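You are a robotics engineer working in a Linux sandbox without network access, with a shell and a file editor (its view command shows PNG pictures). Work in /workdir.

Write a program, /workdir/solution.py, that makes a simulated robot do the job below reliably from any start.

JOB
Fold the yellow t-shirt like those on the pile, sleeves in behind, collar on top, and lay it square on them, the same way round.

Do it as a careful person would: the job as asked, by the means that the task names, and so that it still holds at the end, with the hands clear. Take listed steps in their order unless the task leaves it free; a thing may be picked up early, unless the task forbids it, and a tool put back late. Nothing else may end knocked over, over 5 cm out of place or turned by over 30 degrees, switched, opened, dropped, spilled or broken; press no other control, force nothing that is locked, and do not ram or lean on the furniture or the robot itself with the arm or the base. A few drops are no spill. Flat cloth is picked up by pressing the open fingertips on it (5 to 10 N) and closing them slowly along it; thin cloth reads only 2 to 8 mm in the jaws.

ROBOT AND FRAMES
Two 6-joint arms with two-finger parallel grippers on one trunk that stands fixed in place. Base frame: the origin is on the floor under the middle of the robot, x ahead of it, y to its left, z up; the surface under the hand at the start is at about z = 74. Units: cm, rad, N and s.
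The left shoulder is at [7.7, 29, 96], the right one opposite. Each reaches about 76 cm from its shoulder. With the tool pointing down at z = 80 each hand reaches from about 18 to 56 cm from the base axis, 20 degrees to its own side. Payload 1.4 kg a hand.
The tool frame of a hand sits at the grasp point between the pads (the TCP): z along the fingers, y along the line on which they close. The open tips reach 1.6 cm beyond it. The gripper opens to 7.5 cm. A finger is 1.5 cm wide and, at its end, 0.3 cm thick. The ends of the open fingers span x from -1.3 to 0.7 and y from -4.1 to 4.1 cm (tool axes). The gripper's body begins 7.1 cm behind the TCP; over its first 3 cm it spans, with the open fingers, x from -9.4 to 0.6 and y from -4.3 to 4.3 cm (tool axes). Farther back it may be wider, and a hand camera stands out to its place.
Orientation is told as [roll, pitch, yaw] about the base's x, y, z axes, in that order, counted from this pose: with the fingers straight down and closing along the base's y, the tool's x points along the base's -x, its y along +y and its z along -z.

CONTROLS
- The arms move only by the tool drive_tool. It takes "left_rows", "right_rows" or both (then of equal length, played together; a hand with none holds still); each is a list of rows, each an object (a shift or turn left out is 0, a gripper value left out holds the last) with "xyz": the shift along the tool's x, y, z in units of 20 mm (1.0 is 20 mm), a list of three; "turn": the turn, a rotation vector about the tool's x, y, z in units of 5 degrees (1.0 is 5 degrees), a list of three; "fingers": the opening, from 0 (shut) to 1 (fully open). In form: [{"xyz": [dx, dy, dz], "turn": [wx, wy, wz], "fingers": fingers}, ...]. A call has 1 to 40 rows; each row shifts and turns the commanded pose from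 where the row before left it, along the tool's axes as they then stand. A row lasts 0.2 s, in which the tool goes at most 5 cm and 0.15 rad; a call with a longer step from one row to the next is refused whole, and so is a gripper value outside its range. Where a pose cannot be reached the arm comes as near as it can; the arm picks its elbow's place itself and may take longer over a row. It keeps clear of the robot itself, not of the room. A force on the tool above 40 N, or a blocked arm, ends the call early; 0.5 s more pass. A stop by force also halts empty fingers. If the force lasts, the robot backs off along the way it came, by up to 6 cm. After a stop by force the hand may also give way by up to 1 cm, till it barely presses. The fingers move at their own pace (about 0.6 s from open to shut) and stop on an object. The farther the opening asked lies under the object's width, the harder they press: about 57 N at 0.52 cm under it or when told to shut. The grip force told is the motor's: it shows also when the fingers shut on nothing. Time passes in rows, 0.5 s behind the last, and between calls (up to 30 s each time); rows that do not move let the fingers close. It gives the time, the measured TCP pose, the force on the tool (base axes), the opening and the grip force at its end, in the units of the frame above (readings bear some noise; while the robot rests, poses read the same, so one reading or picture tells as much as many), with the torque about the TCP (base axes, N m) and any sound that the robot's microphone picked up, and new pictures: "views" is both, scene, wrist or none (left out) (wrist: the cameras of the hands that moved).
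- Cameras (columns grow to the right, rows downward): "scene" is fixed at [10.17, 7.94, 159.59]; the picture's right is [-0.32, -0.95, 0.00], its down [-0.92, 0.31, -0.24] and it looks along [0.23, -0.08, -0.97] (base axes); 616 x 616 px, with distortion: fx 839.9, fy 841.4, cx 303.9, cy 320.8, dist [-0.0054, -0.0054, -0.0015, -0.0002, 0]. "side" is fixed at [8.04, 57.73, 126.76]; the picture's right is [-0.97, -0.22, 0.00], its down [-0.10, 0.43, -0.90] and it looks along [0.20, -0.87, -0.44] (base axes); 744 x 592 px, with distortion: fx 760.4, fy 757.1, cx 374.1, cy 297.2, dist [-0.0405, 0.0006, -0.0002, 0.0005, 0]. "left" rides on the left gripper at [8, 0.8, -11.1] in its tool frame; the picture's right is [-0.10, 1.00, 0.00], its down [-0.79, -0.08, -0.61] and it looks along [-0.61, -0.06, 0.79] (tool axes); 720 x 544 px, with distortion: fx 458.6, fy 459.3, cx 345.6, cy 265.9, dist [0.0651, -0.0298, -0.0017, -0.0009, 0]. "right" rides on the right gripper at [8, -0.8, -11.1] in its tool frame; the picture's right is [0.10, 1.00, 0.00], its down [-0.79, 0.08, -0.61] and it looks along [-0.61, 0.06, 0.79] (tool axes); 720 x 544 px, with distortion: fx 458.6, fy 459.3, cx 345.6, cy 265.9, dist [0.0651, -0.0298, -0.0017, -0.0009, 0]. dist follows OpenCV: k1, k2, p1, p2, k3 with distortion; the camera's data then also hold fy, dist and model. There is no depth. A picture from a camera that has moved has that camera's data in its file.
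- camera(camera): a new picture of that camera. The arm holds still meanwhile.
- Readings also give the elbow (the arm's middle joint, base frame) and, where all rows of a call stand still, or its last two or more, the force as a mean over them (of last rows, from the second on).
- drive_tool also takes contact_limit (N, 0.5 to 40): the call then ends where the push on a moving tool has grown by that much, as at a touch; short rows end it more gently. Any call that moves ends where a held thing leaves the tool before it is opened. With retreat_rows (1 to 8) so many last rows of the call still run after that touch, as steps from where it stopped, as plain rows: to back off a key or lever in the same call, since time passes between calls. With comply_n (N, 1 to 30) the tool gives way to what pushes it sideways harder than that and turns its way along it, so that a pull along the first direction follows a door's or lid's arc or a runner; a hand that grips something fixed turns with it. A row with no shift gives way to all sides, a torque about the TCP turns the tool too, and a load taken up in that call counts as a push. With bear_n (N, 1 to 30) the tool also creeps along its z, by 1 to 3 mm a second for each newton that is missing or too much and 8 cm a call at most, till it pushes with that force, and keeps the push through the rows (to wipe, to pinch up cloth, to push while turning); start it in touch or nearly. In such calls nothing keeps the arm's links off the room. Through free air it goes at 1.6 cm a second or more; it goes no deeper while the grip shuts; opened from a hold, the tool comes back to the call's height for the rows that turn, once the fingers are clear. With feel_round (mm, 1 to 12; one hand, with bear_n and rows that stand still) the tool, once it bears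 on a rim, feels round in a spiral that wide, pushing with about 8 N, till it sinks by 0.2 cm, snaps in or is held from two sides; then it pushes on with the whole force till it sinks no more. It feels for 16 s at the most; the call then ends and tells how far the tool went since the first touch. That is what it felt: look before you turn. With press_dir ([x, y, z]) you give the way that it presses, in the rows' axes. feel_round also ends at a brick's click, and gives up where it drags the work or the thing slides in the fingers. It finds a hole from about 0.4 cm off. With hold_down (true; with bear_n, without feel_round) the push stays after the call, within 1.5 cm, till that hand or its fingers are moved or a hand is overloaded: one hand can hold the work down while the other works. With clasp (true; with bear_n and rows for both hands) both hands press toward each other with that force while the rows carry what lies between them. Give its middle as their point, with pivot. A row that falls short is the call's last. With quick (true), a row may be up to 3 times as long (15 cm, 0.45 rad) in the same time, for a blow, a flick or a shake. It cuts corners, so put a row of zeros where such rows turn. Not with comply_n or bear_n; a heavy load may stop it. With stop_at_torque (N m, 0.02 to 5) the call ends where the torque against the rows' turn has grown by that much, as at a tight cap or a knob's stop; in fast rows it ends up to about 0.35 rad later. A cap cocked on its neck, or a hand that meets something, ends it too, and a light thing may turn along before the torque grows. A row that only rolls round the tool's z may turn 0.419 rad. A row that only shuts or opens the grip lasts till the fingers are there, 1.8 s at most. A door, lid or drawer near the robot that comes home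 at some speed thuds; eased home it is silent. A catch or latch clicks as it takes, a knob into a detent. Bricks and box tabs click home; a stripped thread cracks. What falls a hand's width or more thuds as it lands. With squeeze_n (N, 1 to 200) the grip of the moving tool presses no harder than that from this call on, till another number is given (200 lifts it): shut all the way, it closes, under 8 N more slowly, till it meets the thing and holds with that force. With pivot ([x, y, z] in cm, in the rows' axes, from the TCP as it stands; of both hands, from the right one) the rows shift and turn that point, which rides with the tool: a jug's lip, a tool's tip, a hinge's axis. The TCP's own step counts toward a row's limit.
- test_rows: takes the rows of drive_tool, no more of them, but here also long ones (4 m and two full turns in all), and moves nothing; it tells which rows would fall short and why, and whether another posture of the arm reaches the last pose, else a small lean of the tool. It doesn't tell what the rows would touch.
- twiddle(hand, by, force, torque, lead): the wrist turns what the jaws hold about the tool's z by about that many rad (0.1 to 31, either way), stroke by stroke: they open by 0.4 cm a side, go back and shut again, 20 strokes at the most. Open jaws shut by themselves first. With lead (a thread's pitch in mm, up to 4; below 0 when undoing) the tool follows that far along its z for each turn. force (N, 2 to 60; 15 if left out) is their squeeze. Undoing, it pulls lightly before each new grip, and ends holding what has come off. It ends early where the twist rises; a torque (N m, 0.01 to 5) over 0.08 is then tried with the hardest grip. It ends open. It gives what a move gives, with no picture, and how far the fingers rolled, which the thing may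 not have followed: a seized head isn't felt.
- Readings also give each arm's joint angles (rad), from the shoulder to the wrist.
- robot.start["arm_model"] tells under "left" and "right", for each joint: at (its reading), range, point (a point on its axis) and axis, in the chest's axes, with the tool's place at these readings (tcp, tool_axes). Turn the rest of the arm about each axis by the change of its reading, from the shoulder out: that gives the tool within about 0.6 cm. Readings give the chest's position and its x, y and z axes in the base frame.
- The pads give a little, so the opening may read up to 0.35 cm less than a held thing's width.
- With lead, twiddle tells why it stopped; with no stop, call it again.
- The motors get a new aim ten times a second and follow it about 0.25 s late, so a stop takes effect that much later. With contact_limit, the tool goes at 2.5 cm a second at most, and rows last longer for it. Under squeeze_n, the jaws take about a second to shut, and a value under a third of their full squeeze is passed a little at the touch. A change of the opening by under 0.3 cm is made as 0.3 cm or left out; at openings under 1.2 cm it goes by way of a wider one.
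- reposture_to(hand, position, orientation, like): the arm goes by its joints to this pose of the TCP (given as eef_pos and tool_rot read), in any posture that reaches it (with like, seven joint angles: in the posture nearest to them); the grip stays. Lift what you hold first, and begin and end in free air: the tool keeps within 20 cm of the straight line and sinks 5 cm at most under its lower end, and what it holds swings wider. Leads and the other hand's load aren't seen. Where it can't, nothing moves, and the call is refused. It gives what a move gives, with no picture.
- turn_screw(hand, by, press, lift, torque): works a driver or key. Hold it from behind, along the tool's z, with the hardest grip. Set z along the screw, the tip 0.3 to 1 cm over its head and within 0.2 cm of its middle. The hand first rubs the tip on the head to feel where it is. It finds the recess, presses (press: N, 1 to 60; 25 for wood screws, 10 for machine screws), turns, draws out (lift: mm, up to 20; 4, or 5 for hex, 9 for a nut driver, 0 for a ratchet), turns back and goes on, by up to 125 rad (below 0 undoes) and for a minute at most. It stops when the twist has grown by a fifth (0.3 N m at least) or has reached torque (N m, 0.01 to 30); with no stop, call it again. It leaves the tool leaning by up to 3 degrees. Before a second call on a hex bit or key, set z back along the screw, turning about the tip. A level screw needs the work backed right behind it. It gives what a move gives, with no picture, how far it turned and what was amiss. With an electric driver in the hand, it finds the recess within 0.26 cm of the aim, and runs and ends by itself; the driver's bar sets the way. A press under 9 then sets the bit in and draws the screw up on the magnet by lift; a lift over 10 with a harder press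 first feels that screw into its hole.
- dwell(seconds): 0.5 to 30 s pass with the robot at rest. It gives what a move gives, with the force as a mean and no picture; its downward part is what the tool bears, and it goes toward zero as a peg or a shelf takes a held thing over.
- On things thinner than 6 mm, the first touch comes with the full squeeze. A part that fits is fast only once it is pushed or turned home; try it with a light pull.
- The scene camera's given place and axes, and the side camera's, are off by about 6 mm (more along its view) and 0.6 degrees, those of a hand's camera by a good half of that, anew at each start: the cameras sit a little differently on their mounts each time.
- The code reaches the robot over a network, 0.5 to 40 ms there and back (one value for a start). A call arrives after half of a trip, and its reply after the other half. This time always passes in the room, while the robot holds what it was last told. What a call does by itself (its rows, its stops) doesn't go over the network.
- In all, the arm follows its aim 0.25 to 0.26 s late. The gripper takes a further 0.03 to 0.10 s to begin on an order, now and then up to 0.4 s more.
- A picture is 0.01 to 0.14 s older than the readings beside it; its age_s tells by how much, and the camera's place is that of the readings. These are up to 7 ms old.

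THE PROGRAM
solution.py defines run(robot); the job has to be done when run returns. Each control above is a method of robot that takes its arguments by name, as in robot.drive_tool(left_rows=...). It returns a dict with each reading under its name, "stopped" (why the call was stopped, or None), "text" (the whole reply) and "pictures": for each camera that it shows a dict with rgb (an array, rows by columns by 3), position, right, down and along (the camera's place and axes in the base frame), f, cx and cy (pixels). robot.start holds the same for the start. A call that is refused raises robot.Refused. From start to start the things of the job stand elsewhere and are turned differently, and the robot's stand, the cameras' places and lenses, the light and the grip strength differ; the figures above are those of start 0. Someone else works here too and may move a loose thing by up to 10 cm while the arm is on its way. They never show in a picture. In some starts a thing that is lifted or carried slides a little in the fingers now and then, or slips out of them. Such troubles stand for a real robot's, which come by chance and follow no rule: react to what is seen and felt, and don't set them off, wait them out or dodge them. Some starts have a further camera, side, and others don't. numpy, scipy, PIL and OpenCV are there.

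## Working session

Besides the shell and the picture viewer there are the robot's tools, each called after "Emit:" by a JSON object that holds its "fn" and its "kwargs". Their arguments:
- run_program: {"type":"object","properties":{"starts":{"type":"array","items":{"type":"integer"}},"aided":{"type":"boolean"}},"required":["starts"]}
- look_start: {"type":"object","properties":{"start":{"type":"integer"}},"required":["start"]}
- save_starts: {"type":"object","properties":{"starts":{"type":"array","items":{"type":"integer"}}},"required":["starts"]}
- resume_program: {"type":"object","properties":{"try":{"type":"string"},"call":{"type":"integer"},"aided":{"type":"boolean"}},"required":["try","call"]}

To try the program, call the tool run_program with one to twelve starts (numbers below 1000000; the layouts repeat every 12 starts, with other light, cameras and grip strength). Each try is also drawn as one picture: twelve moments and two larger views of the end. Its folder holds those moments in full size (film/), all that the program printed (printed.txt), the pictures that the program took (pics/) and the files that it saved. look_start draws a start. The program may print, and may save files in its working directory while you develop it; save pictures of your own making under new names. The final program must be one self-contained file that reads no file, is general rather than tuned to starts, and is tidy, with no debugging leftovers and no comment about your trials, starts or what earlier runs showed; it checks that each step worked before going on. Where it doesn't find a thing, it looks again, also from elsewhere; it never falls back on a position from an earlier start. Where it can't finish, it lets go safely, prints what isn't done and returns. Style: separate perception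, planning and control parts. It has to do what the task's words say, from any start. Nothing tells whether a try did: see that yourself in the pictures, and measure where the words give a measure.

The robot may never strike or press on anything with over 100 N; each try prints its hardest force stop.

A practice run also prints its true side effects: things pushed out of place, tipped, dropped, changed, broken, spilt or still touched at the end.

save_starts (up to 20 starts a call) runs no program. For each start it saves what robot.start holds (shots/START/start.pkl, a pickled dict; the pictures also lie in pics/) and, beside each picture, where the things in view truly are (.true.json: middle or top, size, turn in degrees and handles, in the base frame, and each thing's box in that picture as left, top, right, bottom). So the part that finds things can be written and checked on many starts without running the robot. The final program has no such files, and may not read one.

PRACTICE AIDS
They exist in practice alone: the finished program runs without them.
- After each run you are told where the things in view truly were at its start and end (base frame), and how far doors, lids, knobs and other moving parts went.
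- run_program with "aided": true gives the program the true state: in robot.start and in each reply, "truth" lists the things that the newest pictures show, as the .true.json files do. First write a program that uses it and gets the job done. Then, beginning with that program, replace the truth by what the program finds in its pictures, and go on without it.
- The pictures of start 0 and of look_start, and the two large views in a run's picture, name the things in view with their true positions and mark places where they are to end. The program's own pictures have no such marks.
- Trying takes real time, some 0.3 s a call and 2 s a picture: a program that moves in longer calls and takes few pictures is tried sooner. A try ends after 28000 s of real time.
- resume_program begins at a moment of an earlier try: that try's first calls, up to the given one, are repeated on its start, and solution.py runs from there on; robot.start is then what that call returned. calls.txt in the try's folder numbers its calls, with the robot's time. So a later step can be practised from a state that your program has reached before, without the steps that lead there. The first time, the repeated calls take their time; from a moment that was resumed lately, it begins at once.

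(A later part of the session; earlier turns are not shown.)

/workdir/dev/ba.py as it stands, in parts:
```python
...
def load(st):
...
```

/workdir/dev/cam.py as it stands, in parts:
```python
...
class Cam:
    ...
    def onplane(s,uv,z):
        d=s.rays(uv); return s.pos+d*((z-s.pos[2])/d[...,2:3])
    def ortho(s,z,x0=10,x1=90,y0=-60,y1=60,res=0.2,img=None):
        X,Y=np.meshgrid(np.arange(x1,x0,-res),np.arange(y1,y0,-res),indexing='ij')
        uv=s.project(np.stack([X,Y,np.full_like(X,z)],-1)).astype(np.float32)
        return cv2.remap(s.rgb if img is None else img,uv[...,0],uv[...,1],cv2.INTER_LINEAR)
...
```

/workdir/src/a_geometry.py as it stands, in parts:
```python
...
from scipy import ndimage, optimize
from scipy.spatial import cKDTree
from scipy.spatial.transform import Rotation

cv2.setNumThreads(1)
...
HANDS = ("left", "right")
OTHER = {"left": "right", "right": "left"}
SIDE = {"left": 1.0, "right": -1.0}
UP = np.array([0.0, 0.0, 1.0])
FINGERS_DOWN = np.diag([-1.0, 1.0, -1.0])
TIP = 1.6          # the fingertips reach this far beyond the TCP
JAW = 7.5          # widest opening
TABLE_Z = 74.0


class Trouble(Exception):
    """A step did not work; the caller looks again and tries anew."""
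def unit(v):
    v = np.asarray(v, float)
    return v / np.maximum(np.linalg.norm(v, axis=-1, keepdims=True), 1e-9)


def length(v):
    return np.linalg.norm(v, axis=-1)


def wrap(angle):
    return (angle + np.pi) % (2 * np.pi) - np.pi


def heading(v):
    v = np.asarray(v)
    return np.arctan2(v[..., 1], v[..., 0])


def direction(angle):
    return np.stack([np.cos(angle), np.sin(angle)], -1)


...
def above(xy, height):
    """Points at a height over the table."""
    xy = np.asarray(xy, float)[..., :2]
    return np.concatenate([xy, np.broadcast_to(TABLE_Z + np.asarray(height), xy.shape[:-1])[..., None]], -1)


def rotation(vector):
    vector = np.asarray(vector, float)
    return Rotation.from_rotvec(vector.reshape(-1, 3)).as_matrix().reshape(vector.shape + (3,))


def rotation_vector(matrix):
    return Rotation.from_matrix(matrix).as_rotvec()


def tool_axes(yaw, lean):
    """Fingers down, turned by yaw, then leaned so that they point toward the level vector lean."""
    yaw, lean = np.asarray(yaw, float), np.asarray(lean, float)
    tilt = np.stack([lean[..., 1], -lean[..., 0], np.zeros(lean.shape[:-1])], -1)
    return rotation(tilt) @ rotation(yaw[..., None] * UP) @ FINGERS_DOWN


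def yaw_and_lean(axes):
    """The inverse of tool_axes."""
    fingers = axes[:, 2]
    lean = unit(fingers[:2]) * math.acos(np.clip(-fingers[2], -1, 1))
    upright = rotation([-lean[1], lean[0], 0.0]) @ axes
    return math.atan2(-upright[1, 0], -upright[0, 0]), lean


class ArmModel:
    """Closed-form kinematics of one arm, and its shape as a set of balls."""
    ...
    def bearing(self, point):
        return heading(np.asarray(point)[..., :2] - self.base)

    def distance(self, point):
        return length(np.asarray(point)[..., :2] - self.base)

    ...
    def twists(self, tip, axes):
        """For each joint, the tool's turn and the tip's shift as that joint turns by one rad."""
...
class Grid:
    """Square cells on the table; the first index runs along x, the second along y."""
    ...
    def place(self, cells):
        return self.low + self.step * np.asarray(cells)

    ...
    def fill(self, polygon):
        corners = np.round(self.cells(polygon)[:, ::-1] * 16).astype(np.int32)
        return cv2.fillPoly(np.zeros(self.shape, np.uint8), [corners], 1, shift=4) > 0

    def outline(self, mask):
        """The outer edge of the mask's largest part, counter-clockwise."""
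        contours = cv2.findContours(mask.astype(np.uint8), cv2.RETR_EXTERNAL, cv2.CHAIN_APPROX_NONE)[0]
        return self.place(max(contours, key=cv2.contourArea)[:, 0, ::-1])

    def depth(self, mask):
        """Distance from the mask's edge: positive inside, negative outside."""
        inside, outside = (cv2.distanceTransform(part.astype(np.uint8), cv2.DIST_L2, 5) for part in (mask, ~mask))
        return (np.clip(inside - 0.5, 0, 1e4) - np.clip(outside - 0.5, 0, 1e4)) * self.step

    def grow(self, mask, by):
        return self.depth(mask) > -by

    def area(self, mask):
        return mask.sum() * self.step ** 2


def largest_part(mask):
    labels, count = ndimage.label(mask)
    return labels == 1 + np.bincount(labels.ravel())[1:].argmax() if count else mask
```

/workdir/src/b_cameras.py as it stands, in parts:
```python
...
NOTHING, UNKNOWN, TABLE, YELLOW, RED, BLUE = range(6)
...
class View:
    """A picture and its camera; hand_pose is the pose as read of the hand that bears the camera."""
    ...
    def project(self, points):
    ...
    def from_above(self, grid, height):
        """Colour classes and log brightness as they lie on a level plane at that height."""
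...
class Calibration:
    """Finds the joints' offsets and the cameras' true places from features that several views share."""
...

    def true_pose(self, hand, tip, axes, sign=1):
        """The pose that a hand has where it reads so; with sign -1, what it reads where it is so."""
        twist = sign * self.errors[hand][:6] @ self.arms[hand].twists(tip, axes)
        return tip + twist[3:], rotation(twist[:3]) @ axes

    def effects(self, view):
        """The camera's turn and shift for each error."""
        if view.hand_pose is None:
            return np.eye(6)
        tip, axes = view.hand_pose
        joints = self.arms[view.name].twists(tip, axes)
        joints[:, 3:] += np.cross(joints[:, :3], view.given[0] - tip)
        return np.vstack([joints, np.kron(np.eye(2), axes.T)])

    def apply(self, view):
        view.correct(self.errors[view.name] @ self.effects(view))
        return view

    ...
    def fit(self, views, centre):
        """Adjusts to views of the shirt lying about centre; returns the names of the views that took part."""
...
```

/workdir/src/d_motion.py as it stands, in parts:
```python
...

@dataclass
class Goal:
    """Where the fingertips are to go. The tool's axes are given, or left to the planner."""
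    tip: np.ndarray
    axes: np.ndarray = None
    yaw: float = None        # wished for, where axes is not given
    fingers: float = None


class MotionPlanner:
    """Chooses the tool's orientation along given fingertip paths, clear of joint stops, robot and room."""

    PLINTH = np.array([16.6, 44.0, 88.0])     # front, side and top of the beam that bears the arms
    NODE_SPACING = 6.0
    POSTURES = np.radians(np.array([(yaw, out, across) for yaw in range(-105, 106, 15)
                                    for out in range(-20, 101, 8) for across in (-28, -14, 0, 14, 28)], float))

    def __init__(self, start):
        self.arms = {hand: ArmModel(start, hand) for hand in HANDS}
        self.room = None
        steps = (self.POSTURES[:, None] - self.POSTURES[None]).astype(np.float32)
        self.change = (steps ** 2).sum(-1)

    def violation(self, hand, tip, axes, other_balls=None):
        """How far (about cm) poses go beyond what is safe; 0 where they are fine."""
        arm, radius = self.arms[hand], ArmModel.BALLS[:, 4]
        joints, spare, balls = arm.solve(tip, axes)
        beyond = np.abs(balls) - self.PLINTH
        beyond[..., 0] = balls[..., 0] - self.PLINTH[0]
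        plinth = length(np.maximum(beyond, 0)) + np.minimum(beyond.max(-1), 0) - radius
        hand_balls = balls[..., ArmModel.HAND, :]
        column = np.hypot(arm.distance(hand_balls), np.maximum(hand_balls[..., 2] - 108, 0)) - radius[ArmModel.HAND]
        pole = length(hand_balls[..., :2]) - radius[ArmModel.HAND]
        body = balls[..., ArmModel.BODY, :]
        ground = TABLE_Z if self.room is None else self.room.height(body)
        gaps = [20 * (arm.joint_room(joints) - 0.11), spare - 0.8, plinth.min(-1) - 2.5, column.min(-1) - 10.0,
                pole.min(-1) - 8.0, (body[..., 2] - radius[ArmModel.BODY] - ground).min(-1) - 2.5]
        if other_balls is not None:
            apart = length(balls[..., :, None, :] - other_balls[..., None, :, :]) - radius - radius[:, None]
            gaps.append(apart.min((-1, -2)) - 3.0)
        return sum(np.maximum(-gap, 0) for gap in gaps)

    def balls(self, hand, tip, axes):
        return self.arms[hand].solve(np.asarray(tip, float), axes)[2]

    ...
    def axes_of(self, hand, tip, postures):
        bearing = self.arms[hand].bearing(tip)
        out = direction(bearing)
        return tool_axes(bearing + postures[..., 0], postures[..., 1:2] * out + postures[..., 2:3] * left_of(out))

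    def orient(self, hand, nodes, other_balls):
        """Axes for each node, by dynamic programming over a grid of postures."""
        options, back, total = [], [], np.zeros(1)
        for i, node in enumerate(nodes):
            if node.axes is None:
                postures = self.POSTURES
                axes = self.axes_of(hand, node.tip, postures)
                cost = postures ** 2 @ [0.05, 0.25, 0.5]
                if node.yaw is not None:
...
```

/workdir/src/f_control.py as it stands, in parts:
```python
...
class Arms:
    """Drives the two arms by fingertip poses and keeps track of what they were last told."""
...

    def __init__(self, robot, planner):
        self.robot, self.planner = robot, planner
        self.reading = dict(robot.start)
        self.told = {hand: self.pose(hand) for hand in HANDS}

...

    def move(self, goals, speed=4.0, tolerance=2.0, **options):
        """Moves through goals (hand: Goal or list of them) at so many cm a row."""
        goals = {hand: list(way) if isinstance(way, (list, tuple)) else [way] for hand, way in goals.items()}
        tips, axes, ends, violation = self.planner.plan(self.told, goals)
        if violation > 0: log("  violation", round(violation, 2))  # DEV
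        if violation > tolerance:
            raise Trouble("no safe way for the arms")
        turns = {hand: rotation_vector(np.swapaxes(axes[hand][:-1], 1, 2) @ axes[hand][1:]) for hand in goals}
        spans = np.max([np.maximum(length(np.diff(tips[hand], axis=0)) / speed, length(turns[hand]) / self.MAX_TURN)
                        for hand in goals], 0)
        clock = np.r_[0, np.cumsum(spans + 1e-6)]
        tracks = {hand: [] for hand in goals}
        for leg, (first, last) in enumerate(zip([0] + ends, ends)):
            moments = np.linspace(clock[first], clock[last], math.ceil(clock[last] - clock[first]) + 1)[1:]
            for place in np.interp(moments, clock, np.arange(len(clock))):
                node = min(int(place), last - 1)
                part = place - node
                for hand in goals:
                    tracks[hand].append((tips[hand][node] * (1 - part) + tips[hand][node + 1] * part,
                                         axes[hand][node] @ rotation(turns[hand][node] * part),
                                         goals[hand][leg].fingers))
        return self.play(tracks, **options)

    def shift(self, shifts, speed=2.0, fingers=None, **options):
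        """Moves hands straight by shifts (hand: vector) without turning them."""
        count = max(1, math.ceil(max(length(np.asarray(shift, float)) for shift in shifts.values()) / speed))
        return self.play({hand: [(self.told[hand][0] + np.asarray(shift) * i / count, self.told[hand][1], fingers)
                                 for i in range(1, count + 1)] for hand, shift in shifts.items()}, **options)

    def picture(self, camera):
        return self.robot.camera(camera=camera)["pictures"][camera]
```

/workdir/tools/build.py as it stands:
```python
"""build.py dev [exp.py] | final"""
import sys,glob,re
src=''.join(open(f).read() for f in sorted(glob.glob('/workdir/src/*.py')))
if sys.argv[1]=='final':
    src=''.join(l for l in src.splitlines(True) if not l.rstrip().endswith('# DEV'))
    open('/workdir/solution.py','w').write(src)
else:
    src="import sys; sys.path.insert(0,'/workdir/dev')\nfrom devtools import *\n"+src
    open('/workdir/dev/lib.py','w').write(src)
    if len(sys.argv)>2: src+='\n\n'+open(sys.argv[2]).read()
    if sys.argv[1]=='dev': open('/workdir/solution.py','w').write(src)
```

```bash
cd /workdir; cat > src/c1_scene.py <<'E'


# ======================================================================================
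# Perception: the table and what lies on it
# ======================================================================================

class Room:
    """Where the table is bare, and how high the arms have to keep over each place."""

    GRID = Grid((-10, -90), (110, 90), 1.0)
    THINGS, WALL = 9.0, 70.0

    def __init__(self):
        self.seen = np.zeros((2,) + self.GRID.shape, bool)      # as bare table, as shirt
        self.pile = None
        self.margin = self.heights = None

    def add(self, view):
        classes = view.from_above(self.GRID, 0.0)[0]
        steep = unit(view.position - above(self.GRID.points(), 0.0))[..., 2] > 0.4
        self.seen |= [ndimage.binary_opening(classes == kind) & steep for kind in (TABLE, YELLOW)]

    def hull(self, points):
        return self.GRID.fill(cv2.convexHull(points.astype(np.float32))[:, 0])

    def update(self):
        points = self.GRID.points()
        free = largest_part(self.seen.any(0))
        table = self.hull(points[free & self.seen[0]])
        free = ndimage.binary_closing(free, iterations=2) & table
        home = length(np.abs(points) - [6, 30]) < 32
        things = self.GRID.grow(table, -2.0) & ~free
        heights = np.where(self.hull(points[table | home]), self.THINGS * things, self.WALL)
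        if self.pile is not None:
            heights[self.GRID.fill(self.pile.corners(3.0))] = self.pile.height
            free &= ~self.GRID.fill(self.pile.corners(1.0))
        self.heights = TABLE_Z + ndimage.maximum_filter(heights, 5)
        self.margin = self.GRID.depth(free)

    def height(self, points):
        return self.GRID.read(self.heights, points)

    def clearance(self, points):
        """How far inside the bare table points lie."""
        return self.GRID.read(self.margin, points)


class TopView:
    """The shirt as seen from straight above, pieced together from views."""

    def __init__(self, grid, height):
        self.grid, self.height = grid, height
        self.classes = np.zeros(grid.shape, np.uint8)
        self.pattern = np.zeros(grid.shape, np.float32)
        self.colours = np.zeros(grid.shape + (3,), np.uint8)  # DEV

    def add(self, view):
        """Fills in what is not yet known."""
        classes, shade = view.from_above(self.grid, self.height)
        hidden = self.grid.grow(self.grid.grow(classes <= UNKNOWN, -0.45), 0.9)
        cloth = (classes == YELLOW).astype(np.float32)
        cells = 0.8 / self.grid.step
        level = cv2.GaussianBlur(shade * cloth, (0, 0), cells) / (cv2.GaussianBlur(cloth, (0, 0), cells) + 1e-4)
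        new = ~self.known & ~hidden
        self.classes[new] = classes[new]
        self.pattern[new] = (np.tanh(8 * (shade - level)) * cloth)[new]
        self.colours[new] = cv2.remap(view.rgb, view.project(above(self.grid.points(), self.height)).astype(np.float32), None, cv2.INTER_LINEAR)[new]  # DEV
        return self

    @property
    def known(self):
        return self.classes != NOTHING

    def cloth(self):
        """The shirt with its print."""
        yellow = largest_part(ndimage.binary_opening(self.classes == YELLOW, iterations=2))
        return ndimage.binary_fill_holes(self.grid.grow(self.grid.grow(yellow, 0.3), -0.3) | yellow)

    def blind_spot(self):
        """A place where the shirt runs on out of sight, if there is one."""
        blind = largest_part(self.grid.grow(self.cloth(), 0.8) & ~self.cloth() & ~self.known)
        if self.grid.area(blind) < 1.0:
            return None
        points = self.grid.points()[blind]
        return points[length(points - points.mean(0)).argmin()]

    def marks(self):
        """Layers by which views are matched: the cloth's edge and the pattern on it."""
        cloth, known = (self.classes == YELLOW).astype(np.float32), self.known.astype(np.float32)
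        cells = 0.8 / self.grid.step
        edge = cloth - cv2.GaussianBlur(cloth, (0, 0), cells) / (cv2.GaussianBlur(known, (0, 0), cells) + 1e-4)
        return np.dstack([edge * known, 0.3 * self.pattern])

    def offset(self, view, centre, radius, reach):
        """The shift that lays the view on this one about centre, and how well they then agree (0 to 1)."""
        step = self.grid.step
        rim, half = int(reach / step), int(radius / step)
        first = np.round(self.grid.cells(centre)).astype(int) - half
        other = TopView(Grid(self.grid.place(first), self.grid.place(first + 2 * half), step), self.height).add(view)
        pad = half + rim
        window = tuple(slice(low + pad - rim, low + pad + 2 * half + rim) for low in first)
        layers = np.pad(np.dstack([self.marks(), self.known]), ((pad, pad), (pad, pad), (0, 0)))[window]
        marks, known, other_marks = layers[..., :2], layers[..., 2], other.marks()

        def slide(wide, narrow):
            return cv2.matchTemplate(np.ascontiguousarray(wide, np.float32), narrow.astype(np.float32), cv2.TM_CCORR)

        energy = slide((marks ** 2).sum(-1), other.known) + slide(known, (other_marks ** 2).sum(-1))
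        agreement = 2 * slide(marks, other_marks) / (energy + 0.3 / step ** 2)
        shifts = (np.moveaxis(np.indices(agreement.shape), 0, -1) - rim) * step
        best = np.unravel_index((agreement - 0.1 * (length(shifts) / reach) ** 2).argmax(), agreement.shape)
        return shifts[best], float(agreement[best])
E
python3 - <<'E'
import re
p='/workdir/src/d_motion.py'; s=open(p).read()
s=s.replace('''    def orient(self, hand, nodes, other_balls):''','''    def viewpoint(self, hand, target, distance, posture, other_pose):
        """A safe pose, near that posture, from which the hand's camera sees target beside the fingers."""
        axes = self.axes_of(hand, target, self.POSTURES)
        stretch = np.array([0.8, 1.0, 1.25, 1.55])[:, None]
        tips = target - axes @ self.CAMERA - distance * stretch[..., None] * (axes @ self.SIGHT)
        axes = np.broadcast_to(axes, tips.shape + (3,))
        cost = ((self.POSTURES - posture) ** 2 @ [0.4, 1, 1] + 2 * (stretch - 1) ** 2
                + 5 * np.maximum(TABLE_Z + TRAVEL - tips[..., 2], 0)
                + 5 * self.violation(hand, tips, axes, self.balls(OTHER[hand], *other_pose)))
        best = np.unravel_index(cost.argmin(), cost.shape)
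        return Goal(tips[best], axes[best], fingers=1.0)

    def pinch_options(self, hand, tip, closing):
        """Axes with both fingertips level, their cost and their balls, the best first."""
        yaw, lean = self.PINCHES.T
        yaw = yaw + self.arms[hand].bearing(tip)
        axes = tool_axes(yaw, lean[:, None] * direction(yaw))
        cost = self.PINCHES ** 2 @ [0.08, 1.0] + 5 * self.violation(hand, tip, axes)
        if closing is not None:
            cost += 1.5 * np.cos(yaw - closing) ** 2
        order = cost.argsort()
        return axes[order], cost[order], self.balls(hand, tip, axes[order])

    def pinch_axes(self, pinches):
        """Tool axes for pinches (hand: Pinch) that are made together, and the cost of that choice."""
        options = {hand: self.pinch_options(hand, above(pinch.place, pinch.height), pinch.closing)
                   for hand, pinch in pinches.items()}
        if len(options) == 1:
            (hand, (axes, cost, _)), = options.items()
            return {hand: axes[0]}, cost[0]
        (left, left_cost, left_balls), (right, right_cost, right_balls) = (
            [part[:90] for part in options[hand]] for hand in HANDS)
        radius = ArmModel.BALLS[:, 4]
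        apart = cdist(left_balls.reshape(-1, 3), right_balls.reshape(-1, 3)).reshape(len(left), len(radius), -1, len(radius))
        apart = (apart - radius - radius[:, None, None]).min((1, 3))
        cost = left_cost[:, None] + right_cost + 5 * np.maximum(self.APART + 0.5 - apart, 0)
        i, j = np.unravel_index(cost.argmin(), cost.shape)
        return {"left": left[i], "right": right[j]}, cost[i, j]

    def orient(self, hand, nodes, other_balls):''')
s=s.replace('''    def __init__(self, start):
        self.arms = {hand: ArmModel(start, hand) for hand in HANDS}
        self.room = None
''','''    PINCHES = np.radians(np.array([(yaw, lean) for yaw in range(-110, 111, 10) for lean in range(-42, 49, 6)], float))
    CAMERA = np.array([8.0, 0.0, -12.7])      # from the fingertips, in tool axes
    SIGHT = np.array([-0.37, 0.0, 0.93])      # through the middle of the picture's free half
    APART = 3.0

    def __init__(self, arms, room):
        self.arms, self.room = arms, room
''')
s=s.replace("        ground = TABLE_Z if self.room is None else self.room.height(body)\n","        ground = self.room.height(body)\n")
s=s.replace("gaps.append(apart.min((-1, -2)) - 3.0)","gaps.append(apart.min((-1, -2)) - self.APART)")
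s=s.replace('''class MotionPlanner:''','''@dataclass
class Pinch:
    """Where the cloth is to be taken, and the heading of the line on which the fingers close."""
    place: np.ndarray
    closing: float = None
    opening: float = 3.5
    height: float = 0.0


class MotionPlanner:''')
open(p,'w').write(s)
p='/workdir/src/a_geometry.py'; s=open(p).read()
s=s.replace("from scipy.spatial import cKDTree\n","from scipy.spatial import cKDTree\nfrom scipy.spatial.distance import cdist\n").replace("TABLE_Z = 74.0\n","TABLE_Z = 74.0\nTRAVEL = 13.0      # at this height the fingertips pass over all that lies on the table\n")
open(p,'w').write(s)
p='/workdir/src/f_control.py'; s=open(p).read()
a=s.index("    def __init__(self, robot, planner):"); b=s.index("    def move(self")
s=s[:a]+'''    def __init__(self, robot, planner, calibration):
        self.robot, self.planner, self.calibration = robot, planner, calibration
        self.reading = dict(robot.start)
        self.sent = {hand: self.read_pose(hand) for hand in HANDS}      # in the robot's own figures
        self.told = {}                                                  # the same, corrected
        self.recalibrate()

    def recalibrate(self, hands=HANDS):
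        self.told.update({hand: self.calibration.true_pose(hand, *self.sent[hand]) for hand in hands})

    def read_pose(self, hand):
        """Fingertip position and tool axes as read."""
        axes = Rotation.from_euler("xyz", self.reading[hand + "_tool_rot"]).as_matrix() @ FINGERS_DOWN
        return np.array(self.reading[hand + "_eef_pos"]) + TIP * axes[:, 2], axes

    def pose(self, hand):
        return self.calibration.true_pose(hand, *self.read_pose(hand))

    def tip(self, hand):
        return self.pose(hand)[0]

    def opening(self, hand):
        return self.reading[hand + "_gripper_width"]

    def force(self, hand):
        return np.array(self.reading[hand + "_wrist_force"])

    def rows(self, hand, track):
        """Rows that follow a track, and the pose that they end in as the robot counts."""
        tip, axes = self.sent[hand]
        rows = []
        for *pose, fingers in track:
            next_tip, next_axes = self.calibration.read_pose(hand, *pose)
            shift = axes.T @ ((next_tip - TIP * next_axes[:, 2]) - (tip - TIP * axes[:, 2]))
            rows.append({"xyz": (shift / 2).round(4).tolist(),
                         "turn": (rotation_vector(axes.T @ next_axes) / math.radians(5)).round(4).tolist()})
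            if fingers is not None:
                rows[-1]["fingers"] = float(fingers)
            tip, axes = next_tip, next_axes
        return rows, (tip, axes)

    def play(self, tracks, **options):
        """Plays tracks (hand: a tip, axes and fingers for each row). Returns whether a touch ended them."""
        count = len(next(iter(tracks.values())))
        for first in range(0, count, self.MAX_ROWS):
            rows = {hand: self.rows(hand, track[first:first + self.MAX_ROWS]) for hand, track in tracks.items()}
            reply = self.robot.drive_tool(**{hand + "_rows": rows[hand][0] for hand in rows}, **options)
            self.reading.update(reply)
            stopped = reply["stopped"] or next((text for key, text in reply.items() if "out of reach" in key), "")
            touched = "contact_limit" in options and "as much as was asked" in stopped
            for hand, (_, end) in rows.items():
                if touched:
                    (tip, axes), way = self.sent[hand], unit(end[0] - self.sent[hand][0])
                    self.sent[hand] = tip + way * (way @ (self.read_pose(hand)[0] - tip)), axes
                else:
                    self.sent[hand] = self.read_pose(hand) if stopped else self.without_drift(hand, *end)
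            self.recalibrate(rows)
            trace(self, reply, rows)  # DEV
            if touched:
                return True
            if stopped:
                raise Trouble("a move ended early: " + str(stopped))
        return False

    def without_drift(self, hand, sent_tip, sent_axes):
        """In free air the tool rests near its command; what lies beyond that is an error in our books."""
        if length(self.force(hand)) > 6.0:
            return sent_tip, sent_axes
        tip, axes = self.read_pose(hand)
        shift, turn = tip - sent_tip, rotation_vector(axes @ sent_axes.T)
        return (sent_tip + unit(shift) * max(0.0, length(shift) - 0.7),
                rotation(unit(turn) * max(0.0, length(turn) - 0.035)) @ sent_axes)

'''+s[b:]
s=s.replace('''    def picture(self, camera):
        return self.robot.camera(camera=camera)["pictures"][camera]
''','''    def view(self, camera):
        reply = self.robot.camera(camera=camera)
        self.reading["truth"] = reply.get("truth", [])  # DEV
        return self.calibration.apply(View(camera, reply["pictures"][camera],
                                           self.read_pose(camera) if camera in HANDS else None))
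''')
open(p,'w').write(s)
p='/workdir/src/b_cameras.py'; s=open(p).read()
a=s.index("    def true_pose("); b=s.index("    def effects(")
s=s[:a]+'''    def error_at(self, hand, tip, axes):
        twist = self.errors[hand][:6] @ self.arms[hand].twists(tip, axes)
        return twist[3:], rotation(twist[:3])

    def true_pose(self, hand, tip, axes):
        """The pose that a hand has where it reads so."""
        shift, turn = self.error_at(hand, tip, axes)
        return tip + shift, turn @ axes

    def read_pose(self, hand, tip, axes):
        """What a hand reads where it has that pose."""
        read = tip, axes
        for _ in range(3):
            shift, turn = self.error_at(hand, *read)
            read = tip - shift, turn.T @ axes
        return read

'''+s[b:]
open(p,'w').write(s)
E
cat > src/g_skills.py <<'E'


# ======================================================================================
# Control: looking
# ======================================================================================

class Eyes:
    """Moves the cameras to where they can see, and hands their views to perception."""

    AREA = Grid((8, -62), (92, 76), 0.15)
    STEEP = (0.0, -0.3, 0.0)
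    CALIBRATION_POSTURES = ((-1.4, 0.0, 0.3, 42), (-0.7, 0.5, -0.3, 28), (0.0, -0.2, 0.0, 42),
                            (0.7, 0.5, 0.3, 28), (1.4, 0.0, -0.3, 42))

    def __init__(self, arms, room):
        self.arms, self.room, self.planner = arms, room, arms.planner

    def rise(self, hand):
        tip = self.arms.told[hand][0]
        return Goal(np.r_[tip[:2], max(tip[2], TABLE_Z + TRAVEL)], fingers=1.0)

    def park(self, hands=HANDS):
        """Takes hands aside, out of the scene camera's and each other's way."""
        goals = {hand: Goal(np.array([28.0, 44 * SIDE[hand], TABLE_Z + 26]), yaw=-0.6 * SIDE[hand]) for hand in hands}
        goals = {hand: [self.rise(hand), goal] for hand, goal in goals.items()
                 if length(goal.tip - self.arms.told[hand][0]) > 2}
        if goals:
            self.arms.move(goals)

    def look(self, hand, target, distance=40.0, posture=STEEP):
        self.park([OTHER[hand]])
        goal = self.planner.viewpoint(hand, target, distance, posture, self.arms.told[OTHER[hand]])
        self.arms.move({hand: [self.rise(hand), goal]})
        self.arms.settle([hand])
        return self.arms.view(hand)

    def nearer_hand(self, point):
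        return min(HANDS, key=lambda hand: self.planner.arms[hand].distance(point))

    def survey(self, height=0.6):
        """The whole shirt from above."""
        self.park()
        top = TopView(self.AREA, height).add(self.arms.view("scene"))
        for _ in range(4):
            spot = top.blind_spot()
            if spot is None:
                break
            view = self.look(self.nearer_hand(spot), above(spot, 0))
            shift, agreement = top.offset(view, spot, 14, 3.0)
            log("  fill", spot, shift, round(agreement, 2))  # DEV
            if agreement > 0.2:
                view.position = view.position + np.r_[shift, 0]
            top.add(view)
        dump(self.arms, top)  # DEV
        return top

    def calibrate(self, centre):
        """Views the shirt from many sides, to learn the cameras' and the joints' errors and the table's extent."""
        self.park()
        views = [self.arms.view("scene")]
        for hand in HANDS:
            for *posture, distance in self.CALIBRATION_POSTURES:
                try:
                    views.append(self.look(hand, above(centre, 2), distance, posture))
                except Trouble:
                    log("  skipped a view")  # DEV
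                    continue
        used = self.arms.calibration.fit(views, centre)
        log("  used", used, {k: np.r_[np.degrees(e[:-3]), e[-3:]] for k, e in self.arms.calibration.errors.items()})  # DEV
        self.arms.recalibrate()
        return views


# ======================================================================================
# Control: handling cloth
# ======================================================================================

class Hands:
    """Takes, carries and lays cloth."""

    HOVER = 4.5

    def __init__(self, arms, eyes):
        self.arms, self.eyes, self.planner = arms, eyes, arms.planner

    def aim(self, top, pinches):
        """Brings the hands over their pinches, and corrects the places by close views."""
        axes, cost = self.planner.pinch_axes(pinches)
        log("  pinch", {h: (p.place, np.degrees(yaw_and_lean(axes[h])[0]).round(), np.degrees(yaw_and_lean(axes[h])[1])) for h, p in pinches.items()}, round(cost, 2))  # DEV
        self.eyes.park([hand for hand in HANDS if hand not in pinches])
        self.arms.move({hand: [self.eyes.rise(hand), Goal(above(pinch.place, max(TRAVEL, pinch.height + 6)), fingers=1.0),
                               Goal(above(pinch.place, pinch.height + self.HOVER), axes[hand])]
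                        for hand, pinch in pinches.items()})
        self.arms.settle(pinches)
        shifts = {}
        for hand, pinch in pinches.items():
            shift, agreement = top.offset(self.arms.view(hand), pinch.place, 9, 2.5)
            log("  close", hand, shift, round(agreement, 2))  # DEV
            if agreement < 0.15:
                shift = np.zeros(2)
            shifts[hand] = np.r_[pinch.place - shift - self.arms.tip(hand)[:2], -2.0]
        return shifts

    def pinch(self, top, pinches, press=0.25, steps=1):
        shifts = self.aim(top, pinches)
        self.arms.shift(shifts, speed=0.8, fingers={hand: pinch.opening / JAW for hand, pinch in pinches.items()})
        for hand in pinches:
            self.arms.shift({hand: (TABLE_Z - 1.5 - self.arms.told[hand][0][2]) * UP}, speed=0.4, contact_limit=4)
        self.arms.shift({hand: -press * UP for hand in pinches})
        self.arms.play({hand: [(*self.arms.told[hand], pinch.opening / JAW * (1 - i / steps)) for i in range(1, steps + 1)]
                        for hand, pinch in pinches.items()}, squeeze_n=150)

    def release(self, hands, opening=2.5):
        self.arms.shift({hand: np.zeros(3) for hand in hands}, fingers=dict.fromkeys(hands, opening / JAW))
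        self.arms.shift({hand: 5 * UP for hand in hands}, speed=1.5)
E
python3 - <<'E'
p='/workdir/src/f_control.py'; s=open(p).read()
s=s.replace('''self.told[hand][1], fingers)
                                 for i in range(1, count + 1)] for hand, shift in shifts.items()}, **options)
''','''self.told[hand][1],
                                  fingers and fingers[hand])
                                 for i in range(1, count + 1)] for hand, shift in shifts.items()}, **options)

    def settle(self, hands):
        self.shift({hand: np.zeros(3) for hand in hands})
''')
open(p,'w').write(s)
E
cat > dev/devtools.py <<'E'
import json,glob,time,os,pickle,numpy as np,cv2
from scipy.spatial.transform import Rotation as _R
np.set_printoptions(precision=1,suppress=True,linewidth=250,legacy='1.25')
_log=None; _t=[time.time()]; T0=time.time(); N=[0]
def log(*a):
    global _log
    if not os.getcwd().startswith('/workdir/runs'): return print(*a)
    if _log is None: _log=open('log.txt','a')
    print(*a,file=_log,flush=True)
def truth(arms,name='yellow'):
    for t in arms.reading.get('truth',[]):
        if name in t['name']: return t
def tlog(arms):
    y=truth(arms)
    if y: log('  T',y['own_corners'],y['neck'],y['lies_open'],y['top_z']); return np.array(y['own_corners']),np.array(y['neck'])
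def trace(arms,reply,hands):
    H=('left','right')
    with open('cmd.jsonl','a') as f: f.write(json.dumps({'t':arms.reading['time_s'],'p':{h:arms.read_pose(h)[0].tolist() for h in H},'sent':{h:[arms.sent[h][0].tolist(),arms.sent[h][1].tolist()] for h in H}})+'\n')
    o=f"t={reply['time_s']} ({time.time()-_t[0]:.0f}s)"; _t[0]=time.time()
    for h in hands:
        p,R=arms.pose(h); c,C=arms.told[h]
        o+=f" {h[0]}:{p} e{p-c} {np.degrees(np.linalg.norm(_R.from_matrix(R@C.T).as_rotvec())):.1f}d F{arms.force(h).round(0)} w{arms.opening(h)}"
    ex={k[:30]:str(v)[:100] for k,v in reply.items() if k not in arms.robot.start and k not in('pictures','truth','text') and not any(w in k for w in('allow','mean','stop'))}
    log(o.replace('  ',' '),(reply['stopped'] or '')[:80].replace('the force on the tool changed by as much as was asked','touch'),ex or '')
def dump(arms,top):
    N[0]+=1; tlog(arms)
    cl=top.cloth()
    if not cl.any(): return
    c=np.argwhere(cl); lo=np.maximum(c.min(0)-60,0); hi=c.max(0)+60; sl=(slice(lo[0],hi[0]),slice(lo[1],hi[1]))
    pickle.dump(dict(low=top.grid.place(lo),step=top.grid.step,height=top.height,classes=top.classes[sl],pattern=top.pattern[sl].astype(np.float16),colours=top.colours[sl],truth=arms.reading.get('truth'),t=arms.reading['time_s']),open(f'top{N[0]:02d}.pkl','wb'))
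    log('  SURVEY',N[0],'area',round(top.grid.area(cl)),'calls',sum(1 for _ in open('cmd.jsonl')))
def save_state(**k): pickle.dump(k,open('state.pkl','wb'))
def resume(arms):
    H=('left','right'); found=None
    if arms.reading['time_s']>0:
        for f in sorted(glob.glob(f'/workdir/runs/*_start{start_no()}/cmd.jsonl')):
            for l in open(f):
                e=json.loads(l)
                if 'sent' in e and abs(e['t']-arms.reading['time_s'])<20 and all(np.abs(np.array(e['p'][h])-arms.read_pose(h)[0]).max()<0.15 for h in H):
                    arms.sent={h:(np.array(e['sent'][h][0]),np.array(e['sent'][h][1])) for h in H}; found=f
        log('resumed',found)
        st=pickle.load(open(os.path.dirname(found)+'/state.pkl','rb')); pickle.dump(st,open('state.pkl','wb'))
        arms.calibration.errors=st['errors']; arms.recalibrate(); return st
def start_of(robot):
    return robot.start if 'arm_model' in robot.start else pickle.load(open(f'/workdir/shots/{start_no() if start_no()<60 else 0}/start.pkl','rb'))
def start_no(): return int(os.getcwd().split('start')[-1].split('_')[0])
E
cat > exp/common.py <<'E'
def setup(robot):
    S=start_of(robot); models={h:ArmModel(S,h) for h in HANDS}; room=Room(); pl=MotionPlanner(models,room); cal=Calibration(models)
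    A=Arms(robot,pl,cal); E=Eyes(A,room); Hd=Hands(A,E)
    st=resume(A)
    if st:
        room.seen=st['seen']; room.update(); return A,E,Hd,room
    for k,p in S['pictures'].items(): room.add(View(k,p))
    room.update()
    c=np.array(truth(A)['centre'][:2]); views=E.calibrate(c)
    room.seen[:]=False
    for v in views: room.add(v)
    room.update(); save_state(errors=cal.errors,seen=room.seen)
    cv2.imwrite('room.png',cv2.resize(np.dstack([(room.heights-74)*3,room.margin*10+50,room.seen[1]*255]).clip(0,255).astype(np.uint8)[::-1,::-1],None,fx=3,fy=3,interpolation=0))
    return A,E,Hd,room
def near_x(room,y):
    xs=np.arange(24,50.); return xs[np.argmax(room.clearance(np.c_[xs,xs*0+y])>2)]
def stretch(A,maxgap=48,limit=5):
    a,b=A.told['left'][0],A.told['right'][0]; u=unit(a-b); d=(maxgap-length(a-b))/2
    A.shift({'left':u*d,'right':-u*d},speed=0.5,contact_limit=limit)
    A.shift({'left':-u*0.3,'right':u*0.3}); g=length(A.told['left'][0]-A.told['right'][0]); log('  GAP',round(g,1)); return g
E
cat > exp/e1.py <<'E'
def run(robot):
    A,E,Hd,room=setup(robot); yc=13.; xn=near_x(room,yc); log('near',xn)
    top=E.survey(3.0); P=top.grid.points(); cl=top.cloth(); c=P[cl].mean(0); h=E.nearer_hand(c)
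    Hd.pinch(top,{h:Pinch(c,None,3.5,5.0)})
    A.move({h:[Goal(above(c,25)),Goal(above([xn+36,yc],42)),Goal(above([xn+3,yc],4)),Goal(above([xn,yc],1.5))]}); Hd.release([h])
    for k in range(3):
        top=E.survey(); o=top.grid.outline(top.cloth()); pin={}
        for h in HANDS:
            d=unit([1,SIDE[h]]); p=o[(o@d).argmax()]; pin[h]=Pinch(p-1.0*d,heading(d),3.5,1.0)
        Hd.pinch(top,pin)
        yaw={h:yaw_and_lean(A.told[h][1])[0] for h in HANDS}; u=A.told['left'][0]-A.told['right'][0]; g=length(u); tw=wrap(np.pi/2-heading(u))
        def at(x,z,g): return {h:Goal(above([x,yc+SIDE[h]*g/2],z),yaw=yaw[h]+tw) for h in HANDS}
        def go(*w,**k): A.move({h:[q[h] for q in w] for h in HANDS},**k)
        go({h:Goal(A.told[h][0]+5*UP,yaw=yaw[h]) for h in HANDS},at(xn+32,44,g))
        g=stretch(A); A.view('side')
        go(at(xn+38,42,g),at(xn+3,4,g),at(xn,1.2,g)); Hd.release(HANDS)
    E.survey()
E
python3 - <<'E'
p='/workdir/tools/build.py'; s=open(p).read()
s=s.replace("src+='\\n\\n'+open(sys.argv[2]).read()","src+='\\n\\n'+open('/workdir/exp/common.py').read()+open(sys.argv[2]).read()")
open(p,'w').write(s)
E
cat > dev/fake.py <<'E'
"""A stand-in robot that only follows rows, to catch errors before a run."""
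import sys,os,pickle,json,glob,numpy as np,time
from scipy.spatial.transform import Rotation as R
FD=np.diag([-1.,1,-1])
class Fake:
    class Refused(Exception): pass
    def __init__(s,n):
        s.start=pickle.load(open(f'/workdir/shots/{n}/start.pkl','rb')); s.r={k:v for k,v in s.start.items() if k not in('pictures','arm_model')}
        d=json.load(open(f'/workdir/shots/{n}/pics/000_scene.true.json')); s.start['truth']=s.r['truth']=d if isinstance(d,list) else d['things']; s.r['stopped']=None
        s.p0={h:s.pose(h) for h in('left','right')}
        from cam import Cam; import cv2
        s.world=None
        for k in ('side','left','right','scene'):
            im=Cam(s.start['pictures'][k]).ortho(74,0,100,-70,70,0.1); hsv=cv2.cvtColor(im,cv2.COLOR_RGB2HSV); ok=(hsv[...,1]>45)&(hsv[...,2]>30)
            if s.world is None: s.world=im*0+np.uint8([75,100,85]); s.world[850:]=50; s.world[:150]=150
            s.world[ok]=im[ok]
    def pose(s,h): return np.array(s.r[h+'_eef_pos']),R.from_euler('xyz',s.r[h+'_tool_rot']).as_matrix()@FD
    def drive_tool(s,**k):
        s.r['stopped']=None
        for h in('left','right'):
            p,a=s.pose(h)
            for row in k.get(h+'_rows',[]):
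                assert np.linalg.norm(row['xyz'])*2<=5*(3 if k.get('quick') else 1) and np.linalg.norm(row['turn'])*0.0873<=0.15*(3 if k.get('quick') else 1),row
                p=p+a@np.array(row['xyz'])*2; a=a@R.from_rotvec(np.radians(5)*np.array(row['turn'])).as_matrix()
                if 'fingers' in row: s.r[h+'_gripper_width']=max(0.3,7.5*row['fingers'])
                if 'contact_limit' in k and ((p+1.6*a[:,2])[2]<74.1 or len(k)>2 and np.linalg.norm(p-s.pose('left' if h=='right' else 'right')[0])>25): s.r['stopped']='as much as was asked'; break
            s.r[h+'_eef_pos']=p.tolist(); s.r[h+'_tool_rot']=R.from_matrix(a@FD).as_euler('xyz').tolist()
        s.r['time_s']=round(s.r['time_s']+0.5+0.2*max(len(k.get(h+'_rows',[])) for h in('left','right')),1)
        return dict(s.r)
    def camera(s,camera):
        from cam import Cam; import cv2
        pic=dict(s.start['pictures'][camera])
        if camera in s.p0:
            (p0,a0),(p,a)=s.p0[camera],s.pose(camera); T=a@a0.T
            pic['position']=p+T@(pic['position']-p0)
            for k in('right','down','along'): pic[k]=T@pic[k]
        c=Cam(pic); h,w=c.rgb.shape[:2]; uv=np.stack(np.meshgrid(np.arange(w),np.arange(h)),-1).astype(float); P=c.onplane(uv,74)
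        pic['rgb']=cv2.remap(s.world,((70-P[...,1])/.1).astype(np.float32),((100-P[...,0])/.1).astype(np.float32),cv2.INTER_LINEAR)
        return {'pictures':{camera:pic},'truth':s.r['truth']}
if __name__=='__main__':
    sys.path[:0]=['/workdir','/workdir/dev']; n=int(sys.argv[1]); d=f'/tmp/fake_start{n}'; os.system(f'rm -rf {d}; mkdir {d}'); os.chdir(d)
    import solution; t=time.time(); solution.run(Fake(n)); print('done',time.time()-t)
E
python3 tools/build.py dev exp/e1.py; OMP_NUM_THREADS=1 python3 dev/fake.py 1 2>&1 | cut -c1-200 | tail -70
```

```text
t=2.9 (1s) l:[ 28. 44. 100.] e[-0. 0. -0.] 0.0d F[ 0. -0. 0.] w7.5 r:[ 28. -44. 100.] e[-0. -0. -0.] 0.0d F[-1. 0. 0.] w7.5  
t=6.4 (0s) l:[ 32.5 13.2 102.4] e[-0. 0. -0.] 0.0d F[ 0. -0. 0.] w7.5  
t=7.1 (0s) l:[ 32.5 13.2 102.4] e[-0. 0. -0.] 0.0d F[ 0. -0. 0.] w7.5  
t=9.2 (0s) l:[35.9 15.7 87.2] e[-0. 0. -0.] 0.0d F[ 0. -0. 0.] w7.5  
t=9.9 (0s) l:[35.9 15.7 87.2] e[-0. 0. -0.] 0.0d F[ 0. -0. 0.] w7.5  
t=12.0 (0s) l:[33.5 11.6 94.2] e[ 0. 0. -0.] 0.0d F[ 0. -0. 0.] w7.5  
t=12.7 (0s) l:[33.5 11.6 94.2] e[ 0. 0. -0.] 0.0d F[ 0. -0. 0.] w7.5  
t=14.8 (0s) l:[30.7 7.8 87.2] e[ 0. 0. -0.] 0.0d F[ 0. -0. 0.] w7.5  
t=15.5 (0s) l:[30.7 7.8 87.2] e[ 0. 0. -0.] 0.0d F[ 0. -0. 0.] w7.5  
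t=17.6 (0s) l:[ 31.6 11.9 102.4] e[ 0. 0. -0.] 0.0d F[ 0. -0. 0.] w7.5  
t=18.3 (0s) l:[ 31.6 11.9 102.4] e[ 0. 0. -0.] 0.0d F[ 0. -0. 0.] w7.5  
t=21.8 (0s) l:[ 28. 44. 100.] e[0. 0. 0.] 0.0d F[ 0. -0. 0.] w7.5  
t=25.3 (0s) r:[ 30.5  0.5 101.1] e[ 0. -0. -0.] 0.0d F[-1. 0. 0.] w7.5  
t=26.0 (0s) r:[ 30.5  0.5 101.1] e[ 0. -0. -0.] 0.0d F[-1. 0. 0.] w7.5  
t=28.1 (0s) r:[30.8 6.8 87.2] e[-0. -0. -0.] 0.0d F[-1. 0. 0.] w7.5  
t=28.8 (0s) r:[30.8 6.8 87.2] e[-0. -0. -0.] 0.0d F[-1. 0. 0.] w7.5  
t=30.9 (0s) r:[ 30.  -1.4 100.2] e[-0. -0. -0.] 0.0d F[-1. 0. 0.] w7.5  
t=31.6 (0s) r:[ 30.  -1.4 100.2] e[-0. -0. -0.] 0.0d F[-1. 0. 0.] w7.5  
t=33.7 (0s) r:[38.  0.8 87.2] e[-0. -0. -0.] 0.0d F[-1. 0. 0.] w7.5  
t=34.4 (0s) r:[38.  0.8 87.2] e[-0. -0. -0.] 0.0d F[-1. 0. 0.] w7.5  
t=36.5 (0s) r:[ 31.9 -0.6 101.1] e[-0. 0. -0.] 0.0d F[-1. 0. 0.] w7.5  
t=37.2 (0s) r:[ 31.9 -0.6 101.1] e[-0. 0. -0.] 0.0d F[-1. 0. 0.] w7.5  
  used ['scene', 'left', 'left', 'left', 'left', 'left', 'right', 'right', 'right', 'right', 'right'] {'left': array([-0. , -0.1,  0. , -0. ,  0. , -0. , -0. ,  0. ,  0. , -0. , -0. ,  0. ]), 'right':
near 24.0
t=41.5 (2s) r:[ 28. -44. 100.] e[-0. 0. -0.] 0.0d F[-1. 0. 0.] w7.5  
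  T [[33.2, 3.2, 75.7], [33.1, 6.4, 74.1], [38.9, 5.5, 74.1], [31.7, 18.0, 74.1]] [41.5, 10.4, 74.4] 0.23 80.1
  SURVEY 1 area 266 calls 23
  pinch {'left': (array([38. ,  9.8]), -32.0, array([0., 0.]))} 0.0
t=44.8 (1s) l:[38.  9.8 83.5] e[-0. 0. -0.] 0.0d F[ 0. -0. 0.] w7.5  
t=45.5 (0s) l:[38.  9.8 83.5] e[-0. 0. -0.] 0.0d F[ 0. -0. 0.] w7.5  
  close left [1.3 0.1] 0.31
t=46.8 (0s) l:[36.7 9.6 81.5] e[-0. 0. 0.] 0.0d F[ 0. -0. 0.] w3.5  
t=51.9 (0s) l:[36.7 9.6 74.1] e[-0. 0. -0.] 0.0d F[ 0. -0. 0.] w3.5 as much as was asked 
t=52.6 (0s) l:[36.7 9.6 73.8] e[-0. 0. 0.] 0.0d F[ 0. -0. 0.] w3.5  
t=53.3 (0s) l:[36.7 9.6 73.8] e[-0. 0. 0.] 0.0d F[ 0. -0. 0.] w0.3  
t=59.6 (0s) l:[24. 13. 75.5] e[-0. 0. 0.] 0.0d F[ 0. -0. 0.] w0.3  
t=60.3 (0s) l:[24. 13. 75.5] e[-0. 0. 0.] 0.0d F[ 0. -0. 0.] w2.5  
t=61.6 (0s) l:[24. 13. 80.5] e[-0. 0. 0.] 0.0d F[ 0. -0. 0.] w2.5  
t=64.3 (0s) l:[ 28. 44. 100.] e[-0. 0. 0.] 0.0d F[ 0. -0. 0.] w7.5  
  T [[33.2, 3.2, 75.7], [33.1, 6.4, 74.1], [38.9, 5.5, 74.1], [31.7, 18.0, 74.1]] [41.5, 10.4, 74.4] 0.23 80.1
  SURVEY 2 area 282 calls 33
  pinch {'left': (array([45.2, 12.3]), -24.0, array([-10.9,   4.9])), 'right': (array([46.1,  4.1]), 70.0, array([16.2, 45.2]))} 1.23
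  violation 3.39
Traceback (most recent call last):
  File "/workdir/dev/fake.py", line 42, in <module>
    import solution; t=time.time(); solution.run(Fake(n)); print('done',time.time()-t)
                                    ~~~~~~~~~~~~^^^^^^^^^
  File "/workdir/solution.py", line 943, in run
    Hd.pinch(top,pin)
    ~~~~~~~~^^^^^^^^^
  File "/workdir/solution.py", line 901, in pinch
    shifts = self.aim(top, pinches)
  File "/workdir/solution.py", line 887, in aim
    self.arms.move({hand: [self.eyes.rise(hand), Goal(above(pinch.place, max(TRAVEL, pinch.height + 6)), fingers=1.0),
    ~~~~~~~~~~~~~~^^^^^^^^^^^^^^^^^^^^^^^^^^^^^^^^^^^^^^^^^^^^^^^^^^^^^^^^^^^^^^^^^^^^^^^^^^^^^^^^^^^^^^^^^^^^^^^^^^^^
  File "/workdir/solution.py", line 765, in move
    raise Trouble("no safe way for the arms")
solution.Trouble: no safe way for the arms
```

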